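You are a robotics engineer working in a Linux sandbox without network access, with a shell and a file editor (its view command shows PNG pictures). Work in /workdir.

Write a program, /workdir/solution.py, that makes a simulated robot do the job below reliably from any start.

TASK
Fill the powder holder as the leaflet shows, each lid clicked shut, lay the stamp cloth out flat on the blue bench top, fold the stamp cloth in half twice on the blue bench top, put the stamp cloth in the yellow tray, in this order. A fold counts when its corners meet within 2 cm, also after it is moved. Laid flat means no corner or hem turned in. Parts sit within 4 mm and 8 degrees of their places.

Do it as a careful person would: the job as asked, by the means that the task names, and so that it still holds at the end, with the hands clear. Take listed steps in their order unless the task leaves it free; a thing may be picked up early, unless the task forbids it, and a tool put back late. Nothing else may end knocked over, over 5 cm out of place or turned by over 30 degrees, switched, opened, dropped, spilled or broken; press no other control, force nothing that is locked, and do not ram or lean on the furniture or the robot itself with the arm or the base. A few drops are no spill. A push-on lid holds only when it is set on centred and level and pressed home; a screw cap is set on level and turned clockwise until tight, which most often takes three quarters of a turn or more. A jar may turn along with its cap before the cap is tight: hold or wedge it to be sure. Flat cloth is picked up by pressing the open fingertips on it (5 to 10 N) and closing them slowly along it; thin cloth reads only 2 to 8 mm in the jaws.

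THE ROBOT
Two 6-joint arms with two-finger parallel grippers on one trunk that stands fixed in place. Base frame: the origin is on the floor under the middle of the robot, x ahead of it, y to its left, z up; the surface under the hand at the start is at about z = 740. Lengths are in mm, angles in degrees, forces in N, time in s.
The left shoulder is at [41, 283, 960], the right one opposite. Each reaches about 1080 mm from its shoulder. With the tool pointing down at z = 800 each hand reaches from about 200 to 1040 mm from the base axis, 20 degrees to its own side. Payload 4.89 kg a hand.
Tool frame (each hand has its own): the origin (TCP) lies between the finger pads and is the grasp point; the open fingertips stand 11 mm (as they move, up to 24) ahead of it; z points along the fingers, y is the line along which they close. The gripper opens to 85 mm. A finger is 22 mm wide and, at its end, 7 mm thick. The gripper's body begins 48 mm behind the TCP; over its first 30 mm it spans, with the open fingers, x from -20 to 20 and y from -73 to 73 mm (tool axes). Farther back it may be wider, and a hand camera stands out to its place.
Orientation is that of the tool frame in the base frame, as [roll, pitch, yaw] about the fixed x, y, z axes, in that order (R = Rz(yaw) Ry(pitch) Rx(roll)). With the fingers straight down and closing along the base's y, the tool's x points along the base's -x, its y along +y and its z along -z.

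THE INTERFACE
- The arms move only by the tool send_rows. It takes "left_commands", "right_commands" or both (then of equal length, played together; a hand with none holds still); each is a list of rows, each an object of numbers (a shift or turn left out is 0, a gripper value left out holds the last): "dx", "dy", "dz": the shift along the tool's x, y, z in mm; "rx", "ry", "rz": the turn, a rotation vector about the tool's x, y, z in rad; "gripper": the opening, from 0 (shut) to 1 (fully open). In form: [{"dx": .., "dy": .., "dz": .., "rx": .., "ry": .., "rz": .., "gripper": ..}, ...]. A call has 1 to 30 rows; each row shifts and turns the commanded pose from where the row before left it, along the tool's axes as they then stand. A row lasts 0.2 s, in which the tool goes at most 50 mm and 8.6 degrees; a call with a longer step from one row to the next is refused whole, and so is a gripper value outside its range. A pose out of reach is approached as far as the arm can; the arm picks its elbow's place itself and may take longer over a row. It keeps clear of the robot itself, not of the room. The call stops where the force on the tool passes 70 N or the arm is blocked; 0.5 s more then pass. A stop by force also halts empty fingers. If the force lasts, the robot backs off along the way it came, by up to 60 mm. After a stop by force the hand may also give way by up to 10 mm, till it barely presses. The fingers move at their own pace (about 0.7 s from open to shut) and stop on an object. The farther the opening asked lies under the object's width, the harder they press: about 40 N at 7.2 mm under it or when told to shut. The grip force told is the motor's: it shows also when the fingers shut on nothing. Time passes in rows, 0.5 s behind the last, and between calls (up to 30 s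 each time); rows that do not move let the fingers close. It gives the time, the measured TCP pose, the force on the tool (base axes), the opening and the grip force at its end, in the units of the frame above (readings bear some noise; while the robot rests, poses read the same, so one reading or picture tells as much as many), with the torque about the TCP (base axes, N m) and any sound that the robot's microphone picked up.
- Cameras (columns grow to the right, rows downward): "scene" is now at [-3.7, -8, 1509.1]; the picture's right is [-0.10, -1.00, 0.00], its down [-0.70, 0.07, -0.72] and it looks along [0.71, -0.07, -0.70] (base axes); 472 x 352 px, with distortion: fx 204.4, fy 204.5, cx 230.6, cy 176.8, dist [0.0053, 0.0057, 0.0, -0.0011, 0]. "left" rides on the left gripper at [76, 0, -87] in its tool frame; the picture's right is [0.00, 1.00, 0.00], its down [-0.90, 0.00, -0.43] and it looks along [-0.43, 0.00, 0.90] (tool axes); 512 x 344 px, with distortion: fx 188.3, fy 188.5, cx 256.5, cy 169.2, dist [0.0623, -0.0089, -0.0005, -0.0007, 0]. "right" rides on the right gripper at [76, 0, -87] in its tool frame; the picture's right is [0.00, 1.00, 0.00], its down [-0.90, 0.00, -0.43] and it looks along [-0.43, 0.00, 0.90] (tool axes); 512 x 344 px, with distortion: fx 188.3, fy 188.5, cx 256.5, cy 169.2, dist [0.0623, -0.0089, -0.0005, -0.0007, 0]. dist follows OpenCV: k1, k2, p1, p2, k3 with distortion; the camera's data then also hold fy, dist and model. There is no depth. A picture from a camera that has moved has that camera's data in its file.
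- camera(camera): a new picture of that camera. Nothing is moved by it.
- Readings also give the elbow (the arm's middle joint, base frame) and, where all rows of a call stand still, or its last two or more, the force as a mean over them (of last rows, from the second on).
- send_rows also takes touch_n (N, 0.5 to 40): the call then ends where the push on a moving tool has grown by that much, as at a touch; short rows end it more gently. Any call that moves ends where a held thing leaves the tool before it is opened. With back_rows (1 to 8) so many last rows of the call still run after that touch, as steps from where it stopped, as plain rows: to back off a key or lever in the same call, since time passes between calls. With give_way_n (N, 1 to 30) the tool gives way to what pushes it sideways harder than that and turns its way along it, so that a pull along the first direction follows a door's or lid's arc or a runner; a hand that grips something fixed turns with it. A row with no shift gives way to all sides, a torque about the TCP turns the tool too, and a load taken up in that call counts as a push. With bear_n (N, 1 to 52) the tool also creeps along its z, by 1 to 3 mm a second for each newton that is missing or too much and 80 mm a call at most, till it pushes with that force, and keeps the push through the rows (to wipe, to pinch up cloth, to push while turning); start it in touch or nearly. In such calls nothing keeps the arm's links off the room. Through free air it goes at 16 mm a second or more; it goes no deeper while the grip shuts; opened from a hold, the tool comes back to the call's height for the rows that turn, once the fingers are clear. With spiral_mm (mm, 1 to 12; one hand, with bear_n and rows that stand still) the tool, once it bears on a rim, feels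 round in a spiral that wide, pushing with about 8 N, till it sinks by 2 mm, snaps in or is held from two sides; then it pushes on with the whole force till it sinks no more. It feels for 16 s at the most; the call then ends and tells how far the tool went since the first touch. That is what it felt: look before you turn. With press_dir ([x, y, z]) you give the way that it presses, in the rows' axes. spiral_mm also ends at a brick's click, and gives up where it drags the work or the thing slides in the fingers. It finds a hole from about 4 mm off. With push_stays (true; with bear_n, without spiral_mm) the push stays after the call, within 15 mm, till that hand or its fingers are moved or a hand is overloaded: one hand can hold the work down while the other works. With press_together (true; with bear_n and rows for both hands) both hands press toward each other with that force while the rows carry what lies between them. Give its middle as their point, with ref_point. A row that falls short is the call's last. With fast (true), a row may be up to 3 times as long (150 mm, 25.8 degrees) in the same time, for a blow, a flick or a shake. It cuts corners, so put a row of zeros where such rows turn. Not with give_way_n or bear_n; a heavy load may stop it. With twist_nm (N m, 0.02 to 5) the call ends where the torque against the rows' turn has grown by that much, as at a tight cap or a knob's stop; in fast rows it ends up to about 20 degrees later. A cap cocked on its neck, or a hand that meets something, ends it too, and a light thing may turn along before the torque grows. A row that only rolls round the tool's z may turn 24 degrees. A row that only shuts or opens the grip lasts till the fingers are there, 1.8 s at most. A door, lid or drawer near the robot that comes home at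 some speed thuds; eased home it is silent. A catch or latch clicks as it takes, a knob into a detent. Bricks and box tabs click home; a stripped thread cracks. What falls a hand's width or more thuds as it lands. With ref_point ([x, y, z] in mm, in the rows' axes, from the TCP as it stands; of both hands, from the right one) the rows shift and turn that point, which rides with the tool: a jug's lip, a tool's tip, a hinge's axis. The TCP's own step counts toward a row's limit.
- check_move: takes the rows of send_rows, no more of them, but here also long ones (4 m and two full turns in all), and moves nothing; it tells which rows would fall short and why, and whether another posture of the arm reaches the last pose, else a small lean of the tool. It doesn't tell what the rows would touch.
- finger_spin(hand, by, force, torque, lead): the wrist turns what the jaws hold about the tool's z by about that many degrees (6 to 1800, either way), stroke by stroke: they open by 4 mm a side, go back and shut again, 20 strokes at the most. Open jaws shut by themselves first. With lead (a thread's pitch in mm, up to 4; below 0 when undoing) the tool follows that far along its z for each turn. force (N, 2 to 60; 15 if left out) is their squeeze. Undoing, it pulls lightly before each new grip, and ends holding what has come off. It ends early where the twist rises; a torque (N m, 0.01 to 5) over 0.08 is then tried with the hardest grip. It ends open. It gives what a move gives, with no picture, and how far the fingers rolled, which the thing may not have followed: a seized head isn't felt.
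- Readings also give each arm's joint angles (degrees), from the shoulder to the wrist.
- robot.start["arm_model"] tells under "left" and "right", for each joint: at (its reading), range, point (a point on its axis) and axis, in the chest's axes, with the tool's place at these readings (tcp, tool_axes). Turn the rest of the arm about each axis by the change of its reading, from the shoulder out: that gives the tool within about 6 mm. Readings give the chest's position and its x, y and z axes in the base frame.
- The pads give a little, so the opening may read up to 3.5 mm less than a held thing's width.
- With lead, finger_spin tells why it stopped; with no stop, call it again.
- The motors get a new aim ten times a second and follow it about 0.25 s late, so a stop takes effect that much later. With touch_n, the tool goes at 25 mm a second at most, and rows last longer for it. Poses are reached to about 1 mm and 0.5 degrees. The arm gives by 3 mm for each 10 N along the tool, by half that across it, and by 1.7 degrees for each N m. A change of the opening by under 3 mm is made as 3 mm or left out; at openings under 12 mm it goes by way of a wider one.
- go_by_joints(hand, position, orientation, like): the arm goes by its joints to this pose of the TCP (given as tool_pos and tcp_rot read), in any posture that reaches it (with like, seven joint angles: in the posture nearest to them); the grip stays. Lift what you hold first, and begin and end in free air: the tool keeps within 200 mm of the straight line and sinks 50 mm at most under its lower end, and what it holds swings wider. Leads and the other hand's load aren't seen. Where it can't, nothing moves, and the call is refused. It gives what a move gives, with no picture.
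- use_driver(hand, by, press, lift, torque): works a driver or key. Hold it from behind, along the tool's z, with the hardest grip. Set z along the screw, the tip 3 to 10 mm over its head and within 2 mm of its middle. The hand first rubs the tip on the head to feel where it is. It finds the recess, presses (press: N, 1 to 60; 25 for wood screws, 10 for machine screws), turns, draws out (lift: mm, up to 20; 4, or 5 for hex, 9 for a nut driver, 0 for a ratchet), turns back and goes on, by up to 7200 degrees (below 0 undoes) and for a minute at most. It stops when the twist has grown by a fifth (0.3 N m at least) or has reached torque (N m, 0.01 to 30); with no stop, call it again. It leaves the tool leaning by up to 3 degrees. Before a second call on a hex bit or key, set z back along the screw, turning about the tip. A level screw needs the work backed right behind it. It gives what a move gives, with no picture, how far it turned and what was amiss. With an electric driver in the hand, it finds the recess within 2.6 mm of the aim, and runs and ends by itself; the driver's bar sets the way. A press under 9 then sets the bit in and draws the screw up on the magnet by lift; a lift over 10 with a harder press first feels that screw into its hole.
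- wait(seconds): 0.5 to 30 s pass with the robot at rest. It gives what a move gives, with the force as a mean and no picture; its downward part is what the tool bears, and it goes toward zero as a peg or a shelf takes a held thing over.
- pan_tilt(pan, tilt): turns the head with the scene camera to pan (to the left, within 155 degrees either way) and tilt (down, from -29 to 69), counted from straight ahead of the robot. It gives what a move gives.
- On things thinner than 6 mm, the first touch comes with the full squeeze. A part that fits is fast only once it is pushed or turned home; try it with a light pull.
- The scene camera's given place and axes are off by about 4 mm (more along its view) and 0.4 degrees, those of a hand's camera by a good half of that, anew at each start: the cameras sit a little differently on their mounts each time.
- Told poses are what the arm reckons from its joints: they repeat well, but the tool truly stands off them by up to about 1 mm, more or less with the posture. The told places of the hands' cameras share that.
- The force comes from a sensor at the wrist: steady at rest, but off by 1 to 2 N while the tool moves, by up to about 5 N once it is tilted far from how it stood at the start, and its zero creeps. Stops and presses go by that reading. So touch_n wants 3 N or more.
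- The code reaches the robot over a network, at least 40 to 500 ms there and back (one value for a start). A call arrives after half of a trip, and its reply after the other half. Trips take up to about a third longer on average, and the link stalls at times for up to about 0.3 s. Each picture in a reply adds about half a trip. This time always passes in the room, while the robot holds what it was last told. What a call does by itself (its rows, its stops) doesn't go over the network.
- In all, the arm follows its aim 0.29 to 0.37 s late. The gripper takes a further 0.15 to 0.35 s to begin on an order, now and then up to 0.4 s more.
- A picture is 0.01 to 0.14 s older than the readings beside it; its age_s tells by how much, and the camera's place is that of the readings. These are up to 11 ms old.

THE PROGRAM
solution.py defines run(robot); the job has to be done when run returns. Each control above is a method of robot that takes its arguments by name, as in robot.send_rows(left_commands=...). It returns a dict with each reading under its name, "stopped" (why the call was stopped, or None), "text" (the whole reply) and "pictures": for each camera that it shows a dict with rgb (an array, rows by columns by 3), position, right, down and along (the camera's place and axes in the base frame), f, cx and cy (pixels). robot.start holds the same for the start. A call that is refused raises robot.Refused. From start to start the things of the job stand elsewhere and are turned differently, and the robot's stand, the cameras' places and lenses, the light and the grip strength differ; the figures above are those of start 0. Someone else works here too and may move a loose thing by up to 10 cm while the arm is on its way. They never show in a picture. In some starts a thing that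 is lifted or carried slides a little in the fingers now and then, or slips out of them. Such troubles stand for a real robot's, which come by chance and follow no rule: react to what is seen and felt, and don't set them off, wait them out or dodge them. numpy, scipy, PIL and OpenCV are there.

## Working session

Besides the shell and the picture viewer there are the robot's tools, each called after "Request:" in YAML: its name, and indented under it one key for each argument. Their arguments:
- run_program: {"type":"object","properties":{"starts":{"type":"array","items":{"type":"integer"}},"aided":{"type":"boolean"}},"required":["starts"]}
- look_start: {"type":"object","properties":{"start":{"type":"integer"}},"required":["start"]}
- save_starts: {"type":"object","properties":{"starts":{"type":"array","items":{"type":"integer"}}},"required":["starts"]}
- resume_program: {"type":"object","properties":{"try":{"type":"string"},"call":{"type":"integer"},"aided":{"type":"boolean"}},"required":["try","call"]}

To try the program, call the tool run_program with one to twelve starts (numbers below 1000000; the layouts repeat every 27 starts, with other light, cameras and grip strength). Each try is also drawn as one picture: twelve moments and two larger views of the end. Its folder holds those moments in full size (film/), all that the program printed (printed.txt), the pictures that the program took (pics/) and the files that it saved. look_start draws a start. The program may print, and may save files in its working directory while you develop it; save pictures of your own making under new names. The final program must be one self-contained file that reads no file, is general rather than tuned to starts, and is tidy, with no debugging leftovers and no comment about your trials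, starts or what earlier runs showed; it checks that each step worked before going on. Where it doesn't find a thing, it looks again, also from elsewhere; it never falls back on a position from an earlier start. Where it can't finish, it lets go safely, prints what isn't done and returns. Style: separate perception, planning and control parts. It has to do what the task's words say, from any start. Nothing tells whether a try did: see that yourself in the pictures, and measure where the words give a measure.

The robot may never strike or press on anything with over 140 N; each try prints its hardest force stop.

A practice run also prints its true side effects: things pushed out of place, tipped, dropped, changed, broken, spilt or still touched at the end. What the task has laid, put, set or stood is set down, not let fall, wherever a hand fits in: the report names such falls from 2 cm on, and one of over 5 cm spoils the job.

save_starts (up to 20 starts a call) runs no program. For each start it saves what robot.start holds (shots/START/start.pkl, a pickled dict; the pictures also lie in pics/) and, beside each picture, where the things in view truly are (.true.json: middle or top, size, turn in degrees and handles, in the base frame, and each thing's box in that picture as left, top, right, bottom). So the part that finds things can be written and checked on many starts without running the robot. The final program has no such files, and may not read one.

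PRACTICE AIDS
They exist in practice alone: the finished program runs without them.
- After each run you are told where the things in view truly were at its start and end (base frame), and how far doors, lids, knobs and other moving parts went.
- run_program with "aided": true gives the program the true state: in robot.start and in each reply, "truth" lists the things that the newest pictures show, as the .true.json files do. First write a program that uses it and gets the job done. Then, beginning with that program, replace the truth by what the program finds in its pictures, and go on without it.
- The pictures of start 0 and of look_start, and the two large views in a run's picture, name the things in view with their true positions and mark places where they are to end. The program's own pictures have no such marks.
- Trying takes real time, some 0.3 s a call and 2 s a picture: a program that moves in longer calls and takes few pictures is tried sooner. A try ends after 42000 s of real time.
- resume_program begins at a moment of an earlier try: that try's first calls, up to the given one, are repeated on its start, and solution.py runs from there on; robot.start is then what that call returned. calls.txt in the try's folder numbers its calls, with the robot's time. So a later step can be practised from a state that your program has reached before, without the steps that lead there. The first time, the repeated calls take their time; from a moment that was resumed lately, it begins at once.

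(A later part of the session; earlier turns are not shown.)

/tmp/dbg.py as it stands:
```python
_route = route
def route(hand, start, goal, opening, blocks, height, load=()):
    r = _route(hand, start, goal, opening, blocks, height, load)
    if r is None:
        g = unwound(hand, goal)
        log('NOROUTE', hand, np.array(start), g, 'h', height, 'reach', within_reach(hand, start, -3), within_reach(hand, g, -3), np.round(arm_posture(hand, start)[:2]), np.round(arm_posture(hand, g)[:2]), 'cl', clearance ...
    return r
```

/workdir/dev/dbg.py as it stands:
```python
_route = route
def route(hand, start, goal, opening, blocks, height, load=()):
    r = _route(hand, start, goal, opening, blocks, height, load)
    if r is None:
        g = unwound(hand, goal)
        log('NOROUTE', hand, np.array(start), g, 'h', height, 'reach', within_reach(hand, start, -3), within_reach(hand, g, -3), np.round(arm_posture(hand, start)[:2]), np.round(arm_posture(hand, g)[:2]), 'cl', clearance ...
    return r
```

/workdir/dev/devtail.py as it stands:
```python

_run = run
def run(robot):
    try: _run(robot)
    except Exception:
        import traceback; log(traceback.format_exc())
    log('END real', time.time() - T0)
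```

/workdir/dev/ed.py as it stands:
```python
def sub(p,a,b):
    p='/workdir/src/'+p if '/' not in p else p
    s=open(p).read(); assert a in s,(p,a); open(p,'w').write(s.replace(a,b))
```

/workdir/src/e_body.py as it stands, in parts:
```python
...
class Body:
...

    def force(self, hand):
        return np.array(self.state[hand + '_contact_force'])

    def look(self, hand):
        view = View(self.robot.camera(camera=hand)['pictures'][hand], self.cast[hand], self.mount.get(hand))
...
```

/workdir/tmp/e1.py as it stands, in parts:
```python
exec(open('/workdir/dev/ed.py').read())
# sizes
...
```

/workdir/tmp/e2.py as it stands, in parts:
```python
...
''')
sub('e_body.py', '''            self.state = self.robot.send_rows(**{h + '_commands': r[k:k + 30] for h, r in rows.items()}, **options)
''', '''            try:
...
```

```bash
cd /workdir && cat src/f_holder.py; cat dev/dry.sh dev/build.sh
```

```text
# ======================================================================================
# Control: looking round, and filling the holder.
# ======================================================================================

SURVEYS = (  # poses of the left hand, which the right hand mirrors
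    ((700, 400, 1030, 0, 0), (690, 140, 1030, 0, 0), (800, 140, 1030, 0, 15)),
    ((820, 330, 1000, 0, 15), (760, 160, 960, 0, 10), (720, 270, 980, 0, 0), (740, 520, 1000, 0, 5)))


def survey(body, world, needed):
    """Looks over the bench, again from elsewhere if a needed thing does not show; gives the things not found."""
    for stations in SURVEYS:
        views = []
        for x, y, z, yaw, lean in stations:
            body.travel({hand: [x, y * SIDE[hand], z, yaw, lean, 0] for hand in HANDS}, world.blocks(), OPEN)
            views += [body.look(hand) for hand in HANDS]
        missing = world.update(views)
        if not set(needed) & set(missing):
            break
    return missing


class HolderWork:
    """Puts the parts into the holder, and the holder out of the cloth's way."""

    def __init__(self, body, world):
        self.body, self.world = body, world
        self.calibrations = dict.fromkeys(HANDS, 0)
        self.tries = collections.Counter()

    def rise(self, part):
        """How much higher the camera stands for a part, so that each new try has a new view."""
        return 16.0 * ((self.tries[part] - 1) % 3)

    def calibrate(self, hand):
        """Finds how the hand's camera sits, once the hand can look at the holder from all round."""
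        body, world = self.body, self.world
        if hand in body.mount or self.calibrations[hand] == 2:
            return
        dots = at_height(world.holder.at(DOTS[1:5]), HOLDER_Z)
        target = dots[arm_posture(hand, pose_with(np.zeros(3), dots, 0))[0].argmin()]
        low, high = (look_poses(hand, target, z, world.blocks()) for z in (SIGHT_Z, SIGHT_Z + 75))
        if not len(high) or not len(low) or np.ptp(low[:, 3]) < 140:
            return
        yaws = np.linspace(max(low[0, 3], low[-1, 3] - 270), low[-1, 3], 4)
        views = []
        for poses, yaw in list(zip((low, high, high, low), yaws))[::1 if body.pose(hand)[3] < yaws.mean() else -1]:
            body.go_alone(hand, poses[np.abs(poses[:, 3] - yaw).argmin()], world.blocks(), OPEN)
            views.append(body.look(hand))
        self.calibrations[hand] += 1
        mount = fit_mount(views, world.holder)
        if mount is None:
            raise Trouble('the holder is not where it was')
        body.mount[hand] = mount

    def sight_holder(self, hand, near):
        """Finds the holder's exact place in a new picture; tells whether it shows where it was."""
        holder = fit_holder(self.body.look(hand), self.world.holder, near[:2])
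        self.world.holder = holder or self.world.holder
        return holder is not None

    def look_at_holder(self, hand, near):
        """Sights the holder near a pose, from a second place too if need be."""
        body, world = self.body, self.world
        dots = at_height(world.holder.at(DOTS), HOLDER_Z)
        order = np.argsort(np.linalg.norm(dots - near[:3], axis=1) + [200, 0, 0, 0, 0, 200])
        stations = (look_poses(hand, dots[k], SIGHT_Z + rise, world.blocks()) for k, rise in zip(order, (20, 50) * 3))
        for poses in itertools.islice(filter(len, stations), 3):
            body.go_alone(hand, poses[np.linalg.norm((poses - near)[:, 3:], axis=1).argmin()], world.blocks(), OPEN)
            if self.sight_holder(hand, near):
                return
        raise Trouble('the holder is not where it was')

    def close_on(self, hand, pose, opening, width, depth):
        """Lowers the open fingers by `depth` round a thing of that width, and grips it."""
        body = self.body
        body.travel({hand: shifted(pose, dz=depth + 25)}, self.world.blocks(), opening, pose[2] + depth + 25)
        body.go({hand: shifted(pose, dz=depth + 4)})
        if not body.go({hand: pose}, touch_n=5) and body.pose(hand)[2] > pose[2] + 2:
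            raise Trouble('something is in the way of the fingers')
        body.grip([hand], 0)
        if not width - 8 < body.width(hand) < width + 8:
            raise Trouble('the fingers missed')

    def release(self, hand, opening, rise):
        self.body.grip([hand], opening)
        self.body.go({hand: [shifted(self.body.pose(hand), dz=z) for z in (8, 24, rise)]})

    def slide(self, cost_of, least_gain):
        """Slides the holder to where the cost is lower; tells whether it stays because that is not worth it."""
        body, world = self.body, self.world
        slide = plan_slide(world, cost_of, least_gain)
        if slide is None:
            return True
        hand, before = slide.hand, world.holder
        self.calibrate(hand)
        self.look_at_holder(hand, slide.poses[0])
        first = slide.poses[0].copy()
        first[:2] = world.holder.at(turned(first[:2] - before.centre, -before.turn))
        first[3] += world.holder.turn - before.turn
        self.close_on(hand, first, slide.opening, slide.width, 14)
        arrived = body.go({hand: slide.poses[1:]}, step=14, swing=4)
        world.holder = slide.goal
        self.release(hand, slide.opening, 60)
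        if not arrived:
            raise Trouble('the holder does not slide')
        self.look_at_holder(hand, body.pose(hand))
        return False

    def pick(self, part, carry, end):
        """Sights a part, picks it up for a carry to `end`, and gives that carry as it then is."""
        body, world, hand = self.body, self.world, carry.hand
        self.calibrate(hand)
        top = at_height(world.loose[part], BENCH_Z + part.height)
        body.go_alone(hand, drawn_in(hand, sight_pose(carry.pick, top, SIGHT_Z + self.rise(part))),
                      world.blocks(), OPEN, SIGHT_Z)
        view = body.look(hand)
        for near, place in world.loose.items():
            if np.linalg.norm(place - top[:2]) < 120:
                found = fit_disc(view, near.colour, near.disc, place, BENCH_Z + near.height, 16)
                if found is None and near == part:
                    raise Trouble(f'the {part.name} is not where it was')
                world.loose[near] = place if found is None else found
        carry = plan_carry(part, at_height(world.loose[part], BENCH_Z), end, world.blocks(part), [hand])
        if carry is None:
            raise Trouble(f'there is no room round the {part.name}')
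        self.close_on(hand, carry.pick, part.width + 13, part.width, part.height - part.hold)
        return carry

    def bring(self, part, carry, goal):
        """Carries the held part to a pose, no higher than it has to."""
        hand, load = carry.hand, load_balls(part, carry.pick)
        blocks = self.world.blocks(part) + self.world.contents()
        self.body.go({hand: [shifted(self.body.pose(hand), dz=z) for z in (4, 10)]})
        self.body.travel({hand: goal}, blocks, None, carry.pick[2] + 14, load)

    def set_down(self, part, carry, pose):
        self.bring(part, carry, shifted(pose, dz=14))
        self.body.go({carry.hand: shifted(pose, dz=-3)}, touch_n=4)
        self.release(carry.hand, part.width + 12, part.height + 15)

    def insert(self, part, carry):
        """Takes the held part to its hole, or a lid to its jar, and feels it home."""
        body, world, hand = self.body, self.world, carry.hand
        self.bring(part, carry, hole_sight(world, part, carry, self.rise(part)))
        if not self.sight_holder(hand, world.seat(part)):
            raise Trouble('the holder is not where it was')
        pose = seated_pose(world, part, carry)
        entry = 8 if part in LIDS else HOLDER_Z - part.seat
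        if not body.go({hand: [np.maximum(pose, [-np.inf, -np.inf, body.pose(hand)[2], *[-np.inf] * 3]),
                               shifted(pose, dz=entry + 14), shifted(pose, dz=entry + 5)]}, step=20):
            raise Trouble(f'the {part.name} was stopped on its way')
        body.heard = ''
        body.go({hand: shifted(pose, dz=-3)}, touch_n=4)
        for options in ({}, {'spiral_mm': 5}, {'spiral_mm': 8}, None):
            if body.pose(hand)[2] < pose[2] + 4 or 'snap' in body.heard:
                return
            if options is not None:
                body.bear_down(hand, 10, **options)
        raise Trouble(f'the {part.name} does not go in')

    def put_in(self, part, carry):
        body, world, hand = self.body, self.world, carry.hand
        carry = self.pick(part, carry, world.seat(part))
        try:
            self.insert(part, carry)
        except Trouble:
            if body.width(hand) > part.width - 8:
                self.set_down(part, carry, carry.pick)
            raise
        world.holder.centre += (body.pose(hand) - seated_pose(world, part, carry))[:2]
        self.release(hand, part.width + 6, part.height + 15)
        del world.loose[part]
        world.placed.append(part)
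        top = world.seat(part) + UP * part.height
        body.travel({hand: drawn_in(hand, sight_pose(carry.place, top, top[2] + 100, 20))}, world.blocks(), OPEN, SIGHT_Z)
        if not shows_at(body.look(hand), part, world.seat(part)):
            world.placed.remove(part)
            raise Trouble(f'the {part.name} is not in its place')
        if part in LIDS:
            world.unshut += [part] * ('snap' not in body.heard)
            self.press_shut(part, hand, carry.place)

    def press_shut(self, lid, hand, like):
        """Presses a seated lid home with the shut fingers, turned like the given pose; harder until it has clicked."""
        body, world = self.body, self.world
        pose = pose_with([11.0 * np.sign(round(like[4])), 0, tip_ahead(0)], world.seat(lid) + UP * lid.height, *like[3:5])
        body.go_alone(hand, shifted(pose, dz=30), world.blocks(), 0, SIGHT_Z)
        body.heard = ''
        body.go({hand: shifted(pose, dz=-4)}, touch_n=5)
        for force in (32, 42, 52):
            body.bear_down(hand, force)
            if lid in world.unshut and 'snap' in body.heard:
                world.unshut.remove(lid)
            if lid not in world.unshut:
                break
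        body.go({hand: shifted(pose, dz=30)})
        if lid in world.unshut:
            raise Trouble(f'the {lid.name} does not click shut')

    def shut_again(self, lid):
        carry = plan_carry(lid, self.world.seat(lid), self.world.seat(lid), self.world.blocks(lid))
        if carry is None:
            raise Trouble(f'the {lid.name} is out of reach')
        self.look_at_holder(carry.hand, carry.place)
        self.press_shut(lid, carry.hand, carry.place)

    def advance(self, part):
        """Puts a part in its place, or else nearer to it; tells whether it is in place for good."""
        world = self.world
        self.tries[part] += 1
        if part in world.unshut:
            self.shut_again(part)
            return True
        carry = plan_carry(part, at_height(world.loose[part], BENCH_Z), world.seat(part), world.blocks(part))
        cost = carry.cost if carry else np.inf
        relay = plan_relay(world, part, cost - RELAY_COST) if cost > LEAN_COSTS[5] else None
        if relay:
            carry, spot = relay
            carry = self.pick(part, carry, spot)
            self.set_down(part, carry, carry.place)
            world.loose[part] = spot[:2]
        elif carry:
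            self.put_in(part, carry)
        elif self.slide(filling_cost(world), 0.1):
            raise Trouble(f'the {part.name} is out of reach')
        return part in world.placed
#!/bin/bash
# dry runs of several starts, two at a time, with terse output
cd /workdir; printf '%s\n' "$@" | xargs -P 2 -I{} sh -c 'OMP_NUM_THREADS=1 timeout ${TMO:-150} python3 dev/sim.py {} 1 > /tmp/o{}.txt 2>&1'
for s in "$@"; do grep -v -E '^Trying|^$' /tmp/o$s.txt | tail -${N:-5} | cut -c1-170; grep -h -E "NOROUTE|TROUBLE|Error" /tmp/mock/start$s/log.txt | head -2 | cut -c1-200; done
cd /workdir; cat src/*.py dev/devlib.py "$@" dev/devtail.py > solution.py
```

```bash
cd /workdir && bash dev/build.sh dev/trace.py dev/trace2.py dev/dbg.py dev/x22.py && (SKIP=1 TMO=200 N=1 timeout 420 dev/dry.sh 3 8); cat src/*.py > solution.py && python3 - <<'E'
import ast, builtins, re, symtable
src = open('/workdir/solution.py').read()
tree = ast.parse(src)
top = symtable.symtable(src, 's', 'exec')
defined = {s.get_name() for s in top.get_symbols() if s.is_assigned() or s.is_imported() or s.is_namespace()}
used = set()
def walk(t):
    for s in t.get_symbols():
        if s.is_referenced() and (s.is_global() or t is top): used.add(s.get_name())
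    for c in t.get_children(): walk(c)
walk(top)
print('undefined', used - defined - set(dir(builtins)))
print('unused', defined - used)
attrs = {n.attr for n in ast.walk(tree) if isinstance(n, ast.Attribute)}
print('unused methods', [f.name for c in tree.body if isinstance(c, ast.ClassDef) for f in c.body if isinstance(f, ast.FunctionDef) and f.name not in attrs and not f.name.startswith('__')])
print('max line', max(map(len, src.splitlines())), sum(len(l) > 130 for l in src.splitlines()), len(src.splitlines()))
print(re.findall(r'truth|open\(|pickle|log\(\'|print\(.*', src))
E
```

```text
3 calls 94 pics 20 clock 226 cpu 11 placed 10
8 calls 94 pics 20 clock 228 cpu 11 placed 10
undefined set()
unused {'FAR', 'run', '_'}
unused methods ['force']
max line 128 0 1873
["print(f'Looking again, as {trouble}.')", 'print(f\'Not done: {", ".join(undone)}.\' if undone else \'The job is done.\')']
```

```bash
cd /workdir && tail -3 /tmp/mock/start3/log.txt | cut -c1-200; tail -3 /tmp/mock/start8/log.txt | cut -c1-200; python3 - <<'E'
exec(open('/workdir/dev/ed.py').read())
sub('e_body.py', """    def force(self, hand):
        return np.array(self.state[hand + '_contact_force'])

""", "")
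open('/workdir/dev/devlib.py', 'a').write("\nBody.force = lambda self, hand: np.array(self.state[hand + '_contact_force'])\n")
E
grep -n "\.force(" src/*.py; cat src/*.py > solution.py; python3 -c "import solution; print('ok')"; cat dev/devtail.py; grep -n "solution" dev/sim.py
```

```text
L10 p20 t226 0.232 [144,117,144,118] g2 | 
DONE
END real 10.9
L10 p20 t228 0.230 [143,117,144,117] g2 | 
DONE
END real 10.9
ok

_run = run
def run(robot):
    try: _run(robot)
    except Exception:
        import traceback; log(traceback.format_exc())
    log('END real', time.time() - T0)
5:G={}; exec(compile(open('/workdir/solution.py').read(),'/workdir/solution.py','exec'),G); globals().update({k:v for k,v in G.items() if not k.startswith('__')})
22:        if (s.n,a[0]) not in s.warned: s.warned.add((s.n,a[0])); print('call',s.n,*a,[f.name for f in __import__('traceback').extract_stack() if 'solution' in f.filename and f.name not in('g','send','go','run','persist','<lambda>')][-3:])
```

Request:
run_program:
  starts: [666,667,668,669,670,671,672,673,674,675,676,677]
  aided: false

```text
start 666: the program ran to its end; ended at 2287 s after 946 calls; force stops 0; side effects: none; picture: runs/026_start666/film.png
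truly, at the start (base frame, mm): powder holder middle [951.0, -117.0, 749.0], turned -84.0 degrees; champagne powder jar middle [834.0, 448.0, 757.0], turned 158.0 degrees; white powder jar middle [713.0, 354.0, 757.0], turned -110.0 degrees; teal powder jar middle [796.0, 339.0, 757.0], turned -136.0 degrees; ruby powder jar middle [824.0, 105.0, 757.0], turned 176.0 degrees; anti static dabber middle [872.0, 243.0, 776.0], turned -109.0 degrees; powder brush middle [640.0, 351.0, 776.0], turned 102.0 degrees; gold jar lid middle [669.0, 37.0, 746.0], turned 113.0 degrees; white jar lid middle [644.0, 222.0, 746.0], turned 153.0 degrees; teal jar lid middle [663.0, 474.0, 746.0], turned -169.0 degrees; red jar lid middle [759.0, 158.0, 746.0], turned 103.0 degrees; stamp cloth middle [728.0, -161.0, 755.0], its own corners [[739.0, -93.0, 744.0], [807.0, -127.0, 741.0], [793.0, -271.0, 759.0], [675.0, -147.0, 757.0]], 26% lying open; blue bench top top [869.0, -75.0, 740.0], turned -90.0 degrees; cloth tray top [894.0, -432.0, 744.0], turned -97.0 degrees; powder leaflet middle [1043.0, 301.0, 873.0], turned -90.0 degrees
truly, at the end (base frame, mm): powder holder middle [777.0, 387.0, 749.0], turned -37.0 degrees; champagne powder jar middle [678.0, 471.0, 762.0], turned -162.0 degrees; white powder jar middle [725.0, 436.0, 762.0], turned -47.0 degrees; teal powder jar middle [771.0, 402.0, 762.0], turned -93.0 degrees; ruby powder jar middle [819.0, 366.0, 762.0], turned -113.0 degrees; anti static dabber middle [857.0, 336.0, 781.0], turned -68.0 degrees; powder brush middle [891.0, 311.0, 781.0], turned 119.0 degrees; gold jar lid middle [678.0, 471.0, 778.0], turned -175.0 degrees; white jar lid middle [725.0, 436.0, 778.0], turned -159.0 degrees; teal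 jar lid middle [771.0, 402.0, 778.0], turned -143.0 degrees; red jar lid middle [819.0, 366.0, 778.0], turned 151.0 degrees; stamp cloth middle [889.0, -438.0, 749.0], its own corners [[832.0, -368.0, 751.0], [832.0, -370.0, 749.0], [825.0, -375.0, 748.0], [827.0, -376.0, 751.0]], 26% lying open; blue bench top top [869.0, -75.0, 740.0], turned -90.0 degrees; cloth tray top [894.0, -432.0, 744.0], turned -97.0 degrees; yellow tray middle [894.0, -432.0, 751.0], turned -97.0 degrees
The job is done.

start 667: the program ran to its end; ended at 726 s after 341 calls; force stops 0; side effects: none; picture: runs/026_start667/film.png
truly, at the start (base frame, mm): powder holder middle [969.0, -137.0, 749.0], turned -122.0 degrees; champagne powder jar middle [649.0, 122.0, 757.0], turned -115.0 degrees; white powder jar middle [847.0, 433.0, 757.0], turned 89.0 degrees; teal powder jar middle [744.0, 160.0, 757.0], turned -103.0 degrees; ruby powder jar middle [695.0, 301.0, 757.0], turned -26.0 degrees; anti static dabber middle [857.0, 153.0, 776.0], turned 111.0 degrees; powder brush middle [732.0, 418.0, 776.0], turned -123.0 degrees; gold jar lid middle [780.0, 43.0, 746.0], turned -140.0 degrees; white jar lid middle [779.0, 278.0, 746.0], turned -95.0 degrees; teal jar lid middle [627.0, 298.0, 746.0], turned -172.0 degrees; red jar lid middle [854.0, 241.0, 746.0], turned 130.0 degrees; stamp cloth middle [748.0, -110.0, 756.0], its own corners [[760.0, -41.0, 743.0], [822.0, -78.0, 741.0], [801.0, -237.0, 752.0], [634.0, -133.0, 741.0]], 34% lying open; blue bench top top [869.0, -75.0, 740.0], turned -90.0 degrees; cloth tray top [905.0, -445.0, 744.0], turned -65.0 degrees
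truly, at the end (base frame, mm): powder holder middle [1028.0, -137.0, 749.0], turned -107.0 degrees; champagne powder jar middle [1073.0, -15.0, 762.0], turned -114.0 degrees; white powder jar middle [1057.0, -72.0, 762.0], turned 58.0 degrees; teal powder jar middle [1039.0, -126.0, 762.0], turned -117.0 degrees; ruby powder jar middle [1023.0, -182.0, 762.0], turned -57.0 degrees; anti static dabber middle [1007.0, -230.0, 781.0], turned 110.0 degrees; powder brush middle [994.0, -269.0, 781.0], turned -168.0 degrees; gold jar lid middle [1073.0, -15.0, 778.0], turned -133.0 degrees; white jar lid middle [1057.0, -72.0, 778.0], turned -111.0 degrees; teal jar lid middle [1039.0, -126.0, 778.0], turned 165.0 degrees; red jar lid middle [1023.0, -182.0, 778.0], turned 106.0 degrees; stamp cloth middle [916.0, -446.0, 748.0], its own corners [[834.0, -404.0, 752.0], [836.0, -401.0, 752.0], [837.0, -400.0, 746.0], [842.0, -402.0, 745.0]], 27% lying open; blue bench top top [869.0, -75.0, 740.0], turned -90.0 degrees; cloth tray top [905.0, -445.0, 744.0], turned -65.0 degrees; yellow tray middle [905.0, -445.0, 751.0], turned -65.0 degrees
Looking again, as the fingers missed.
The job is done.

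start 668: the program ran to its end; ended at 2259 s after 993 calls; force stops 0; side effects: none; picture: runs/026_start668/film.png
truly, at the start (base frame, mm): powder holder middle [978.0, -131.0, 749.0], turned 81.0 degrees; champagne powder jar middle [799.0, 416.0, 757.0], turned 55.0 degrees; white powder jar middle [761.0, 38.0, 757.0], turned 56.0 degrees; teal powder jar middle [859.0, 79.0, 757.0], turned 22.0 degrees; ruby powder jar middle [791.0, 324.0, 757.0], turned 11.0 degrees; anti static dabber middle [804.0, 133.0, 776.0], turned 85.0 degrees; powder brush middle [853.0, 272.0, 776.0], turned 137.0 degrees; gold jar lid middle [696.0, 201.0, 746.0], turned 166.0 degrees; white jar lid middle [727.0, 408.0, 746.0], turned 101.0 degrees; teal jar lid middle [667.0, 107.0, 746.0], turned -48.0 degrees; red jar lid middle [813.0, 191.0, 746.0], turned 8.0 degrees; stamp cloth middle [748.0, -110.0, 756.0], its own corners [[760.0, -41.0, 743.0], [822.0, -78.0, 741.0], [801.0, -237.0, 752.0], [634.0, -133.0, 741.0]], 34% lying open; blue bench top top [869.0, -75.0, 740.0], turned -90.0 degrees; cloth tray top [760.0, -362.0, 744.0], turned -81.0 degrees; yellow tray middle [760.0, -362.0, 751.0], turned -81.0 degrees
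truly, at the end (base frame, mm): powder holder middle [994.0, -189.0, 749.0], turned 74.0 degrees; champagne powder jar middle [953.0, -311.0, 762.0], turned 19.0 degrees; white powder jar middle [968.0, -256.0, 762.0], turned 43.0 degrees; teal powder jar middle [985.0, -200.0, 762.0], turned 10.0 degrees; ruby powder jar middle [1000.0, -144.0, 762.0], turned -11.0 degrees; anti static dabber middle [1013.0, -97.0, 781.0], turned 78.0 degrees; powder brush middle [1025.0, -54.0, 781.0], turned 123.0 degrees; gold jar lid middle [953.0, -311.0, 778.0], turned 136.0 degrees; white jar lid middle [968.0, -256.0, 778.0], turned 64.0 degrees; teal jar lid middle [985.0, -200.0, 778.0], turned -62.0 degrees; red jar lid middle [1000.0, -144.0, 778.0], turned 8.0 degrees; stamp cloth middle [757.0, -368.0, 749.0], its own corners [[681.0, -315.0, 748.0], [687.0, -309.0, 748.0], [694.0, -306.0, 747.0], [686.0, -310.0, 746.0]], 27% lying open; blue bench top top [869.0, -75.0, 740.0], turned -90.0 degrees; cloth tray top [760.0, -362.0, 744.0], turned -81.0 degrees; yellow tray middle [760.0, -362.0, 751.0], turned -81.0 degrees
Looking again, as the fingers missed.
Looking again, as the fingers have no good hold of the cloth.
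Looking again, as the fingers have no good hold of the cloth.
The job is done.

start 669: the program ran to its end; ended at 841 s after 363 calls; force stops 0; side effects: none; picture: runs/026_start669/film.png
truly, at the start (base frame, mm): powder holder middle [946.0, -122.0, 749.0], turned 112.0 degrees; champagne powder jar middle [785.0, 164.0, 757.0], turned -97.0 degrees; white powder jar middle [647.0, 322.0, 757.0], turned 165.0 degrees; teal powder jar middle [737.0, 387.0, 757.0], turned 124.0 degrees; ruby powder jar middle [879.0, 182.0, 757.0], turned -55.0 degrees; anti static dabber middle [751.0, 30.0, 776.0], turned -108.0 degrees; powder brush middle [640.0, -38.0, 776.0], turned 96.0 degrees; gold jar lid middle [663.0, 52.0, 746.0], turned 133.0 degrees; white jar lid middle [884.0, 330.0, 746.0], turned -161.0 degrees; teal jar lid middle [651.0, 437.0, 746.0], turned 132.0 degrees; red jar lid middle [759.0, 269.0, 746.0], turned 146.0 degrees; stamp cloth middle [748.0, -110.0, 756.0], its own corners [[760.0, -41.0, 743.0], [822.0, -78.0, 741.0], [801.0, -237.0, 752.0], [634.0, -133.0, 741.0]], 34% lying open; blue bench top top [869.0, -75.0, 740.0], turned -90.0 degrees; cloth tray top [790.0, -438.0, 744.0], turned -97.0 degrees; yellow tray middle [790.0, -438.0, 751.0], turned -97.0 degrees; powder leaflet middle [1040.0, 314.0, 873.0], turned -90.0 degrees
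truly, at the end (base frame, mm): powder holder middle [993.0, -193.0, 749.0], turned 73.0 degrees; champagne powder jar middle [950.0, -315.0, 762.0], turned -158.0 degrees; white powder jar middle [966.0, -260.0, 762.0], turned 96.0 degrees; teal powder jar middle [983.0, -204.0, 762.0], turned 53.0 degrees; ruby powder jar middle [1000.0, -149.0, 762.0], turned -102.0 degrees; anti static dabber middle [1014.0, -102.0, 781.0], turned -149.0 degrees; powder brush middle [1026.0, -61.0, 781.0], turned 72.0 degrees; gold jar lid middle [950.0, -315.0, 778.0], turned 72.0 degrees; white jar lid middle [966.0, -260.0, 778.0], turned 136.0 degrees; teal jar lid middle [983.0, -204.0, 778.0], turned 54.0 degrees; red jar lid middle [1000.0, -149.0, 778.0], turned 91.0 degrees; stamp cloth middle [788.0, -447.0, 748.0], its own corners [[724.0, -383.0, 754.0], [728.0, -387.0, 745.0], [724.0, -382.0, 750.0], [724.0, -378.0, 752.0]], 26% lying open; blue bench top top [869.0, -75.0, 740.0], turned -90.0 degrees; cloth tray top [790.0, -438.0, 744.0], turned -97.0 degrees; yellow tray middle [790.0, -438.0, 751.0], turned -97.0 degrees
The job is done.

start 670: the program ran to its end; ended at 679 s after 332 calls; force stops 0; side effects: none; picture: runs/026_start670/film.png
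truly, at the start (base frame, mm): powder holder middle [960.0, -123.0, 749.0], turned -73.0 degrees; champagne powder jar middle [799.0, 81.0, 757.0], turned -115.0 degrees; white powder jar middle [633.0, 256.0, 757.0], turned 107.0 degrees; teal powder jar middle [879.0, 335.0, 757.0], turned -155.0 degrees; ruby powder jar middle [724.0, 138.0, 757.0], turned -43.0 degrees; anti static dabber middle [749.0, 494.0, 776.0], turned -18.0 degrees; powder brush middle [757.0, 321.0, 776.0], turned 156.0 degrees; gold jar lid middle [685.0, 386.0, 746.0], turned -19.0 degrees; white jar lid middle [741.0, 218.0, 746.0], turned -142.0 degrees; teal jar lid middle [825.0, 411.0, 746.0], turned 56.0 degrees; red jar lid middle [877.0, 127.0, 746.0], turned 56.0 degrees; stamp cloth middle [748.0, -110.0, 756.0], its own corners [[760.0, -41.0, 743.0], [822.0, -78.0, 741.0], [801.0, -237.0, 752.0], [634.0, -133.0, 741.0]], 34% lying open; blue bench top top [869.0, -75.0, 740.0], turned -90.0 degrees; cloth tray top [772.0, -431.0, 744.0], turned -79.0 degrees; yellow tray middle [772.0, -431.0, 751.0], turned -79.0 degrees
truly, at the end (base frame, mm): powder holder middle [993.0, -185.0, 749.0], turned -107.0 degrees; champagne powder jar middle [1038.0, -63.0, 762.0], turned -116.0 degrees; white powder jar middle [1021.0, -118.0, 762.0], turned 92.0 degrees; teal powder jar middle [1004.0, -174.0, 762.0], turned -178.0 degrees; anti static dabber middle [972.0, -277.0, 781.0], turned -64.0 degrees; powder brush middle [961.0, -318.0, 781.0], turned 118.0 degrees; gold jar lid middle [1038.0, -63.0, 778.0], turned -43.0 degrees; white jar lid middle [1021.0, -118.0, 778.0], turned -158.0 degrees; teal jar lid middle [1004.0, -174.0, 778.0], turned 27.0 degrees; red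 jar lid middle [987.0, -230.0, 778.0], turned 39.0 degrees; stamp cloth middle [778.0, -440.0, 748.0], its own corners [[705.0, -385.0, 752.0], [707.0, -381.0, 752.0], [711.0, -383.0, 749.0], [714.0, -383.0, 745.0]], 27% lying open; blue bench top top [869.0, -75.0, 740.0], turned -90.0 degrees; cloth tray top [772.0, -431.0, 744.0], turned -79.0 degrees; yellow tray middle [772.0, -431.0, 751.0], turned -79.0 degrees
The job is done.

start 671: the program ran to its end; ended at 1748 s after 784 calls; force stops 0; side effects: none; picture: runs/026_start671/film.png
truly, at the start (base frame, mm): powder holder middle [975.0, -129.0, 749.0], turned -63.0 degrees; champagne powder jar middle [887.0, 130.0, 757.0], turned 68.0 degrees; white powder jar middle [761.0, 356.0, 757.0], turned -19.0 degrees; teal powder jar middle [782.0, 82.0, 757.0], turned -136.0 degrees; ruby powder jar middle [755.0, 479.0, 757.0], turned 40.0 degrees; anti static dabber middle [726.0, 187.0, 776.0], turned 9.0 degrees; powder brush middle [877.0, 223.0, 776.0], turned 72.0 degrees; gold jar lid middle [873.0, 318.0, 746.0], turned 2.0 degrees; white jar lid middle [692.0, 274.0, 746.0], turned 52.0 degrees; teal jar lid middle [673.0, 104.0, 746.0], turned -99.0 degrees; red jar lid middle [800.0, 169.0, 746.0], turned -47.0 degrees; stamp cloth middle [748.0, -110.0, 756.0], its own corners [[760.0, -41.0, 743.0], [822.0, -78.0, 741.0], [801.0, -237.0, 752.0], [634.0, -133.0, 741.0]], 34% lying open; blue bench top top [869.0, -75.0, 740.0], turned -90.0 degrees; cloth tray top [908.0, -429.0, 744.0], turned -87.0 degrees
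truly, at the end (base frame, mm): powder holder middle [1011.0, -144.0, 749.0], turned -119.0 degrees; champagne powder jar middle [1079.0, -35.0, 762.0], turned 7.0 degrees; white powder jar middle [1051.0, -86.0, 762.0], turned -59.0 degrees; teal powder jar middle [1024.0, -136.0, 762.0], turned -161.0 degrees; ruby powder jar middle [996.0, -188.0, 762.0], turned -13.0 degrees; anti static dabber middle [971.0, -230.0, 781.0], turned -31.0 degrees; powder brush middle [952.0, -267.0, 781.0], turned 56.0 degrees; gold jar lid middle [1079.0, -35.0, 778.0], turned -29.0 degrees; white jar lid middle [1051.0, -86.0, 778.0], turned 20.0 degrees; teal jar lid middle [1024.0, -136.0, 778.0], turned -134.0 degrees; red jar lid middle [996.0, -188.0, 778.0], turned -79.0 degrees; stamp cloth middle [901.0, -427.0, 749.0], its own corners [[959.0, -354.0, 750.0], [956.0, -357.0, 748.0], [951.0, -353.0, 745.0], [950.0, -357.0, 751.0]], 26% lying open; blue bench top top [869.0, -75.0, 740.0], turned -90.0 degrees; cloth tray top [908.0, -429.0, 744.0], turned -87.0 degrees; yellow tray middle [908.0, -429.0, 751.0], turned -87.0 degrees
Looking again, as the teal jar is not where it was.
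The job is done.

start 672: the program ran to its end; ended at 959 s after 434 calls; force stops 0; side effects: none; picture: runs/026_start672/film.png
truly, at the start (base frame, mm): powder holder middle [982.0, -45.0, 749.0], turned 50.0 degrees; champagne powder jar middle [671.0, 511.0, 757.0], turned 92.0 degrees; white powder jar middle [693.0, 292.0, 757.0], turned 8.0 degrees; teal powder jar middle [691.0, 107.0, 757.0], turned -88.0 degrees; ruby powder jar middle [805.0, 191.0, 757.0], turned 178.0 degrees; anti static dabber middle [785.0, 374.0, 776.0], turned 150.0 degrees; powder brush middle [686.0, 172.0, 776.0], turned -138.0 degrees; gold jar lid middle [793.0, 105.0, 746.0], turned -49.0 degrees; white jar lid middle [700.0, 406.0, 746.0], turned 156.0 degrees; teal jar lid middle [795.0, 527.0, 746.0], turned 46.0 degrees; red jar lid middle [887.0, 284.0, 746.0], turned -111.0 degrees; stamp cloth middle [748.0, -60.0, 756.0], its own corners [[760.0, 9.0, 743.0], [822.0, -28.0, 741.0], [801.0, -187.0, 752.0], [634.0, -83.0, 741.0]], 34% lying open; blue bench top top [869.0, -25.0, 740.0], turned -90.0 degrees; cloth tray top [861.0, -357.0, 744.0], turned -78.0 degrees
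truly, at the end (base frame, mm): powder holder middle [1017.0, -59.0, 749.0], turned 81.0 degrees; champagne powder jar middle [991.0, -185.0, 762.0], turned 47.0 degrees; white powder jar middle [1000.0, -127.0, 762.0], turned 7.0 degrees; teal powder jar middle [1010.0, -71.0, 762.0], turned -90.0 degrees; ruby powder jar middle [1018.0, -13.0, 762.0], turned 170.0 degrees; anti static dabber middle [1024.0, 35.0, 781.0], turned 128.0 degrees; powder brush middle [1031.0, 77.0, 781.0], turned -138.0 degrees; gold jar lid middle [991.0, -185.0, 778.0], turned -64.0 degrees; white jar lid middle [1000.0, -127.0, 778.0], turned 120.0 degrees; teal jar lid middle [1010.0, -71.0, 778.0], turned 8.0 degrees; red jar lid middle [1018.0, -13.0, 778.0], turned -125.0 degrees; stamp cloth middle [853.0, -364.0, 748.0], its own corners [[788.0, -301.0, 752.0], [786.0, -303.0, 745.0], [778.0, -310.0, 757.0], [785.0, -302.0, 753.0]], 27% lying open; blue bench top top [869.0, -25.0, 740.0], turned -90.0 degrees; cloth tray top [861.0, -357.0, 744.0], turned -78.0 degrees; yellow tray middle [861.0, -357.0, 751.0], turned -78.0 degrees
The job is done.

start 673: the program ran to its end; ended at 582 s after 303 calls; force stops 0; side effects: none; picture: runs/026_start673/film.png
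truly, at the start (base frame, mm): powder holder middle [775.0, 97.0, 749.0], turned -1.0 degrees; champagne powder jar middle [844.0, 472.0, 757.0], turned 156.0 degrees; white powder jar middle [724.0, 408.0, 757.0], turned 5.0 degrees; teal powder jar middle [754.0, 215.0, 757.0], turned 6.0 degrees; ruby powder jar middle [754.0, 522.0, 757.0], turned -87.0 degrees; anti static dabber middle [1010.0, 14.0, 776.0], turned 83.0 degrees; powder brush middle [938.0, -33.0, 776.0], turned -147.0 degrees; gold jar lid middle [656.0, 327.0, 746.0], turned -62.0 degrees; white jar lid middle [859.0, 392.0, 746.0], turned 47.0 degrees; teal jar lid middle [758.0, 304.0, 746.0], turned 108.0 degrees; red jar lid middle [886.0, 196.0, 746.0], turned 44.0 degrees; stamp cloth middle [748.0, -60.0, 756.0], its own corners [[760.0, 9.0, 743.0], [822.0, -28.0, 741.0], [801.0, -187.0, 752.0], [634.0, -83.0, 741.0]], 34% lying open; blue bench top top [869.0, -25.0, 740.0], turned -90.0 degrees; cloth tray top [807.0, -367.0, 744.0], turned -89.0 degrees
truly, at the end (base frame, mm): powder holder middle [790.0, 419.0, 749.0], turned -56.0 degrees; champagne powder jar middle [724.0, 529.0, 762.0], turned 71.0 degrees; white powder jar middle [756.0, 482.0, 762.0], turned -75.0 degrees; teal powder jar middle [789.0, 433.0, 762.0], turned -59.0 degrees; ruby powder jar middle [821.0, 385.0, 762.0], turned -171.0 degrees; anti static dabber middle [849.0, 344.0, 781.0], turned 27.0 degrees; powder brush middle [872.0, 310.0, 781.0], turned 166.0 degrees; gold jar lid middle [724.0, 529.0, 778.0], turned -140.0 degrees; white jar lid middle [756.0, 482.0, 778.0], turned -31.0 degrees; teal jar lid middle [789.0, 433.0, 778.0], turned 38.0 degrees; red jar lid middle [821.0, 385.0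, 778.0], turned -19.0 degrees; stamp cloth middle [806.0, -381.0, 749.0], its own corners [[737.0, -325.0, 747.0], [735.0, -319.0, 753.0], [737.0, -322.0, 760.0], [739.0, -331.0, 745.0]], 27% lying open; blue bench top top [869.0, -25.0, 740.0], turned -90.0 degrees; cloth tray top [807.0, -367.0, 744.0], turned -89.0 degrees; yellow tray middle [807.0, -367.0, 751.0], turned -89.0 degrees
The job is done.

start 674: the program ran to its end; ended at 3568 s after 1590 calls; force stops 0; side effects: none; picture: runs/026_start674/film.png
truly, at the start (base frame, mm): powder holder middle [986.0, -57.0, 749.0], turned 136.0 degrees; champagne powder jar middle [925.0, 138.0, 757.0], turned -15.0 degrees; white powder jar middle [746.0, 112.0, 757.0], turned 152.0 degrees; teal powder jar middle [784.0, 344.0, 757.0], turned -12.0 degrees; ruby powder jar middle [738.0, 188.0, 757.0], turned -66.0 degrees; anti static dabber middle [905.0, 504.0, 776.0], turned 97.0 degrees; powder brush middle [690.0, 448.0, 776.0], turned 81.0 degrees; gold jar lid middle [654.0, 307.0, 746.0], turned -43.0 degrees; white jar lid middle [662.0, 150.0, 746.0], turned 158.0 degrees; teal jar lid middle [730.0, 524.0, 746.0], turned 152.0 degrees; red jar lid middle [823.0, 422.0, 746.0], turned -171.0 degrees; stamp cloth middle [748.0, -10.0, 756.0], its own corners [[760.0, 59.0, 743.0], [822.0, 22.0, 741.0], [801.0, -137.0, 752.0], [634.0, -33.0, 741.0]], 34% lying open; blue bench top top [869.0, 25.0, 740.0], turned -90.0 degrees; cloth tray top [744.0, -343.0, 744.0], turned -81.0 degrees; yellow tray middle [744.0, -343.0, 751.0], turned -81.0 degrees; powder leaflet middle [1038.0, 414.0, 873.0], turned -88.0 degrees
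truly, at the end (base frame, mm): powder holder middle [1010.0, -88.0, 749.0], turned 82.0 degrees; champagne powder jar middle [986.0, -215.0, 762.0], turned -59.0 degrees; white powder jar middle [994.0, -157.0, 762.0], turned 146.0 degrees; teal powder jar middle [1001.0, -100.0, 762.0], turned -34.0 degrees; ruby powder jar middle [1009.0, -43.0, 762.0], turned -73.0 degrees; anti static dabber middle [1015.0, 6.0, 781.0], turned 53.0 degrees; powder brush middle [1022.0, 48.0, 781.0], turned 59.0 degrees; gold jar lid middle [986.0, -215.0, 778.0], turned -65.0 degrees; white jar lid middle [994.0, -157.0, 778.0], turned 144.0 degrees; teal jar lid middle [1001.0, -100.0, 778.0], turned 116.0 degrees; red jar lid middle [1009.0, -43.0, 778.0], turned 167.0 degrees; stamp cloth middle [769.0, 43.0, 743.0], its own corners [[825.0, 191.0, 747.0], [817.0, 189.0, 754.0], [833.0, -99.0, 749.0], [836.0, -102.0, 741.0]], 52% lying open; blue bench top top [869.0, 25.0, 740.0], turned -90.0 degrees; cloth tray top [744.0, -343.0, 744.0], turned -81.0 degrees; yellow tray middle [744.0, -343.0, 751.0], turned -81.0 degrees; powder leaflet middle [1038.0, 414.0, 873.0], turned -88.0 degrees
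Looking again, as the fingers have no good hold of the cloth.
Looking again, as the hands are in each other's way.
Looking again, as the fingers have no good hold of the cloth.
Looking again, as the hands are in each other's way.
Looking again, as the fingers have no good hold of the cloth.
Looking again, as the fingers have no good hold of the cloth.
Looking again, as the hands are in each other's way.
Looking again, as the fingers have no good hold of the cloth.
Looking again, as the fingers have no good hold of the cloth.
Looking again, as the fingers have no good hold of the cloth.
Looking again, as the fingers have no good hold of the cloth.
Looking again, as the fingers have no good hold of the cloth.
Not done: fold it, fold it again, put it in the tray.

start 675: the program ran to its end; ended at 3195 s after 1492 calls; force stops 0; side effects: none; picture: runs/026_start675/film.png
truly, at the start (base frame, mm): powder holder middle [955.0, -74.0, 749.0], turned -79.0 degrees; champagne powder jar middle [674.0, 254.0, 757.0], turned 85.0 degrees; white powder jar middle [888.0, 189.0, 757.0], turned -171.0 degrees; teal powder jar middle [818.0, 186.0, 757.0], turned -174.0 degrees; ruby powder jar middle [852.0, 288.0, 757.0], turned -60.0 degrees; anti static dabber middle [742.0, 183.0, 776.0], turned -162.0 degrees; powder brush middle [639.0, 392.0, 776.0], turned 37.0 degrees; gold jar lid middle [897.0, 397.0, 746.0], turned -177.0 degrees; white jar lid middle [772.0, 82.0, 746.0], turned 94.0 degrees; teal jar lid middle [707.0, 441.0, 746.0], turned -73.0 degrees; red jar lid middle [770.0, 259.0, 746.0], turned 154.0 degrees; stamp cloth middle [747.0, -94.0, 753.0], its own corners [[764.0, -11.0, 741.0], [824.0, -54.0, 741.0], [821.0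, -214.0, 741.0], [594.0, -141.0, 741.0]], 45% lying open; blue bench top top [869.0, -75.0, 740.0], turned -90.0 degrees
truly, at the end (base frame, mm): powder holder middle [1016.0, -152.0, 749.0], turned -111.0 degrees; champagne powder jar middle [1070.0, -34.0, 762.0], turned 70.0 degrees; white powder jar middle [1049.0, -89.0, 762.0], turned 173.0 degrees; teal powder jar middle [1028.0, -142.0, 762.0], turned 162.0 degrees; ruby powder jar middle [1007.0, -196.0, 762.0], turned -90.0 degrees; anti static dabber middle [988.0, -242.0, 781.0], turned 167.0 degrees; powder brush middle [971.0, -282.0, 781.0], turned -16.0 degrees; gold jar lid middle [1070.0, -34.0, 778.0], turned 167.0 degrees; white jar lid middle [1049.0, -89.0, 778.0], turned 85.0 degrees; teal jar lid middle [1028.0, -142.0, 778.0], turned -82.0 degrees; red jar lid middle [1007.0, -196.0, 778.0], turned 123.0 degrees; stamp cloth middle [891.0, -422.0, 748.0], its own corners [[969.0, -374.0, 747.0], [966.0, -369.0, 747.0], [964.0, -370.0, 749.0], [970.0, -381.0, 749.0]], 26% lying open; blue bench top top [869.0, -75.0, 740.0], turned -90.0 degrees; cloth tray top [895.0, -431.0, 744.0], turned -95.0 degrees; yellow tray middle [895.0, -431.0, 751.0], turned -95.0 degrees
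Looking again, as the fingers have no good hold of the cloth.
Looking again, as the hands are in each other's way.
Looking again, as the hands are in each other's way.
Looking again, as the hands are in each other's way.
Looking again, as the fingers have no good hold of the cloth.
Looking again, as the cloth does not slide to the edge.
Looking again, as the cloth does not slide to the edge.
Looking again, as the cloth does not slide to the edge.
Looking again, as the cloth does not slide to the edge.
Looking again, as the cloth does not slide to the edge.
Looking again, as the cloth does not slide to the edge.
Looking again, as the cloth does not slide to the edge.
The job is done.

start 676: the program ran to its end; ended at 1779 s after 774 calls; force stops 0; side effects: none; picture: runs/026_start676/film.png
truly, at the start (base frame, mm): powder holder middle [940.0, -97.0, 749.0], turned -86.0 degrees; champagne powder jar middle [805.0, 61.0, 757.0], turned -83.0 degrees; white powder jar middle [741.0, 266.0, 757.0], turned 2.0 degrees; teal powder jar middle [637.0, -1.0, 757.0], turned -8.0 degrees; ruby powder jar middle [654.0, 269.0, 757.0], turned 154.0 degrees; anti static dabber middle [897.0, 417.0, 776.0], turned 131.0 degrees; powder brush middle [730.0, 103.0, 776.0], turned 90.0 degrees; gold jar lid middle [879.0, 214.0, 746.0], turned 72.0 degrees; white jar lid middle [833.0, 303.0, 746.0], turned -144.0 degrees; teal jar lid middle [627.0, 414.0, 746.0], turned -121.0 degrees; red jar lid middle [705.0, 383.0, 746.0], turned 11.0 degrees; stamp cloth middle [742.0, -139.0, 752.0], its own corners [[759.0, -54.0, 741.0], [819.0, -97.0, 741.0], [806.0, -270.0, 741.0], [609.0, -161.0, 741.0]], 46% lying open; blue bench top top [869.0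, -75.0, 740.0], turned -90.0 degrees; cloth tray top [787.0, -451.0, 744.0], turned -113.0 degrees; yellow tray middle [787.0, -451.0, 751.0], turned -113.0 degrees
truly, at the end (base frame, mm): powder holder middle [997.0, -210.0, 749.0], turned -109.0 degrees; champagne powder jar middle [1046.0, -91.0, 762.0], turned -93.0 degrees; white powder jar middle [1028.0, -145.0, 762.0], turned -31.0 degrees; teal powder jar middle [1007.0, -199.0, 762.0], turned -18.0 degrees; anti static dabber middle [973.0, -302.0, 781.0], turned 83.0 degrees; powder brush middle [959.0, -342.0, 781.0], turned 58.0 degrees; gold jar lid middle [1046.0, -91.0, 778.0], turned 41.0 degrees; white jar lid middle [1028.0, -145.0, 778.0], turned -177.0 degrees; teal jar lid middle [1007.0, -199.0, 778.0], turned -169.0 degrees; red jar lid middle [989.0, -256.0, 778.0], turned -37.0 degrees; stamp cloth middle [777.0, -455.0, 748.0], its own corners [[865.0, -432.0, 748.0], [860.0, -433.0, 746.0], [865.0, -429.0, 757.0], [849.0, -439.0, 749.0]], 27% lying open; blue bench top top [869.0, -75.0, 740.0], turned -90.0 degrees; cloth tray top [787.0, -451.0, 744.0], turned -113.0 degrees; yellow tray middle [787.0, -451.0, 751.0], turned -113.0 degrees
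Looking again, as the champagne jar does not go in.
The job is done.

start 677: the program ran to its end; ended at 615 s after 323 calls; force stops 0; side effects: none; picture: runs/026_start677/film.png
truly, at the start (base frame, mm): powder holder middle [931.0, -106.0, 749.0], turned 83.0 degrees; champagne powder jar middle [664.0, 135.0, 757.0], turned 100.0 degrees; white powder jar middle [780.0, 495.0, 757.0], turned 106.0 degrees; teal powder jar middle [720.0, 221.0, 757.0], turned -62.0 degrees; ruby powder jar middle [798.0, 254.0, 757.0], turned 148.0 degrees; anti static dabber middle [849.0, 447.0, 776.0], turned 2.0 degrees; powder brush middle [871.0, 169.0, 776.0], turned -76.0 degrees; gold jar lid middle [710.0, 57.0, 746.0], turned -58.0 degrees; white jar lid middle [863.0, 356.0, 746.0], turned -163.0 degrees; teal jar lid middle [693.0, 317.0, 746.0], turned -139.0 degrees; red jar lid middle [819.0, 51.0, 746.0], turned -60.0 degrees; stamp cloth middle [738.0, -131.0, 758.0], its own corners [[742.0, -59.0, 741.0], [821.0, -75.0, 741.0], [804.0, -245.0, 741.0], [646.0, -168.0, 741.0]], 34% lying open; blue bench top top [869.0, -75.0, 740.0], turned -90.0 degrees; cloth tray top [870.0, -459.0, 744.0], turned -67.0 degrees
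truly, at the end (base frame, mm): powder holder middle [1004.0, -89.0, 749.0], turned 84.0 degrees; champagne powder jar middle [984.0, -217.0, 762.0], turned 70.0 degrees; white powder jar middle [989.0, -160.0, 762.0], turned 56.0 degrees; teal powder jar middle [996.0, -102.0, 762.0], turned -77.0 degrees; ruby powder jar middle [1002.0, -43.0, 762.0], turned 136.0 degrees; anti static dabber middle [1007.0, 4.0, 781.0], turned -29.0 degrees; powder brush middle [1012.0, 48.0, 781.0], turned -83.0 degrees; gold jar lid middle [984.0, -217.0, 778.0], turned -81.0 degrees; white jar lid middle [989.0, -160.0, 778.0], turned 175.0 degrees; teal jar lid middle [996.0, -102.0, 778.0], turned -168.0 degrees; red jar lid middle [1002.0, -43.0, 778.0], turned -67.0 degrees; stamp cloth middle [869.0, -470.0, 748.0], its own corners [[920.0, -396.0, 755.0], [923.0, -399.0, 751.0], [924.0, -396.0, 747.0], [920.0, -396.0, 745.0]], 26% lying open; blue bench top top [869.0, -75.0, 740.0], turned -90.0 degrees; cloth tray top [870.0, -459.0, 744.0], turned -67.0 degrees; yellow tray middle [870.0, -459.0, 751.0], turned -67.0 degrees
Looking again, as the fingers missed.
The job is done.
```

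```bash
cd /workdir; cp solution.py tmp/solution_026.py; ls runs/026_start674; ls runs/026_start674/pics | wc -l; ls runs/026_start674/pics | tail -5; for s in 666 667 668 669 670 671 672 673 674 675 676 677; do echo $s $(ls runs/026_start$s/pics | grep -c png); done
```

```text
calls.txt
film
film.png
pics
printed.txt
solution.py
514
996_left.png
997_right.json
997_right.png
999_left.json
999_left.png
666 118
667 72
668 155
669 69
670 66
671 113
672 78
673 58
674 257
675 263
676 116
677 69
```

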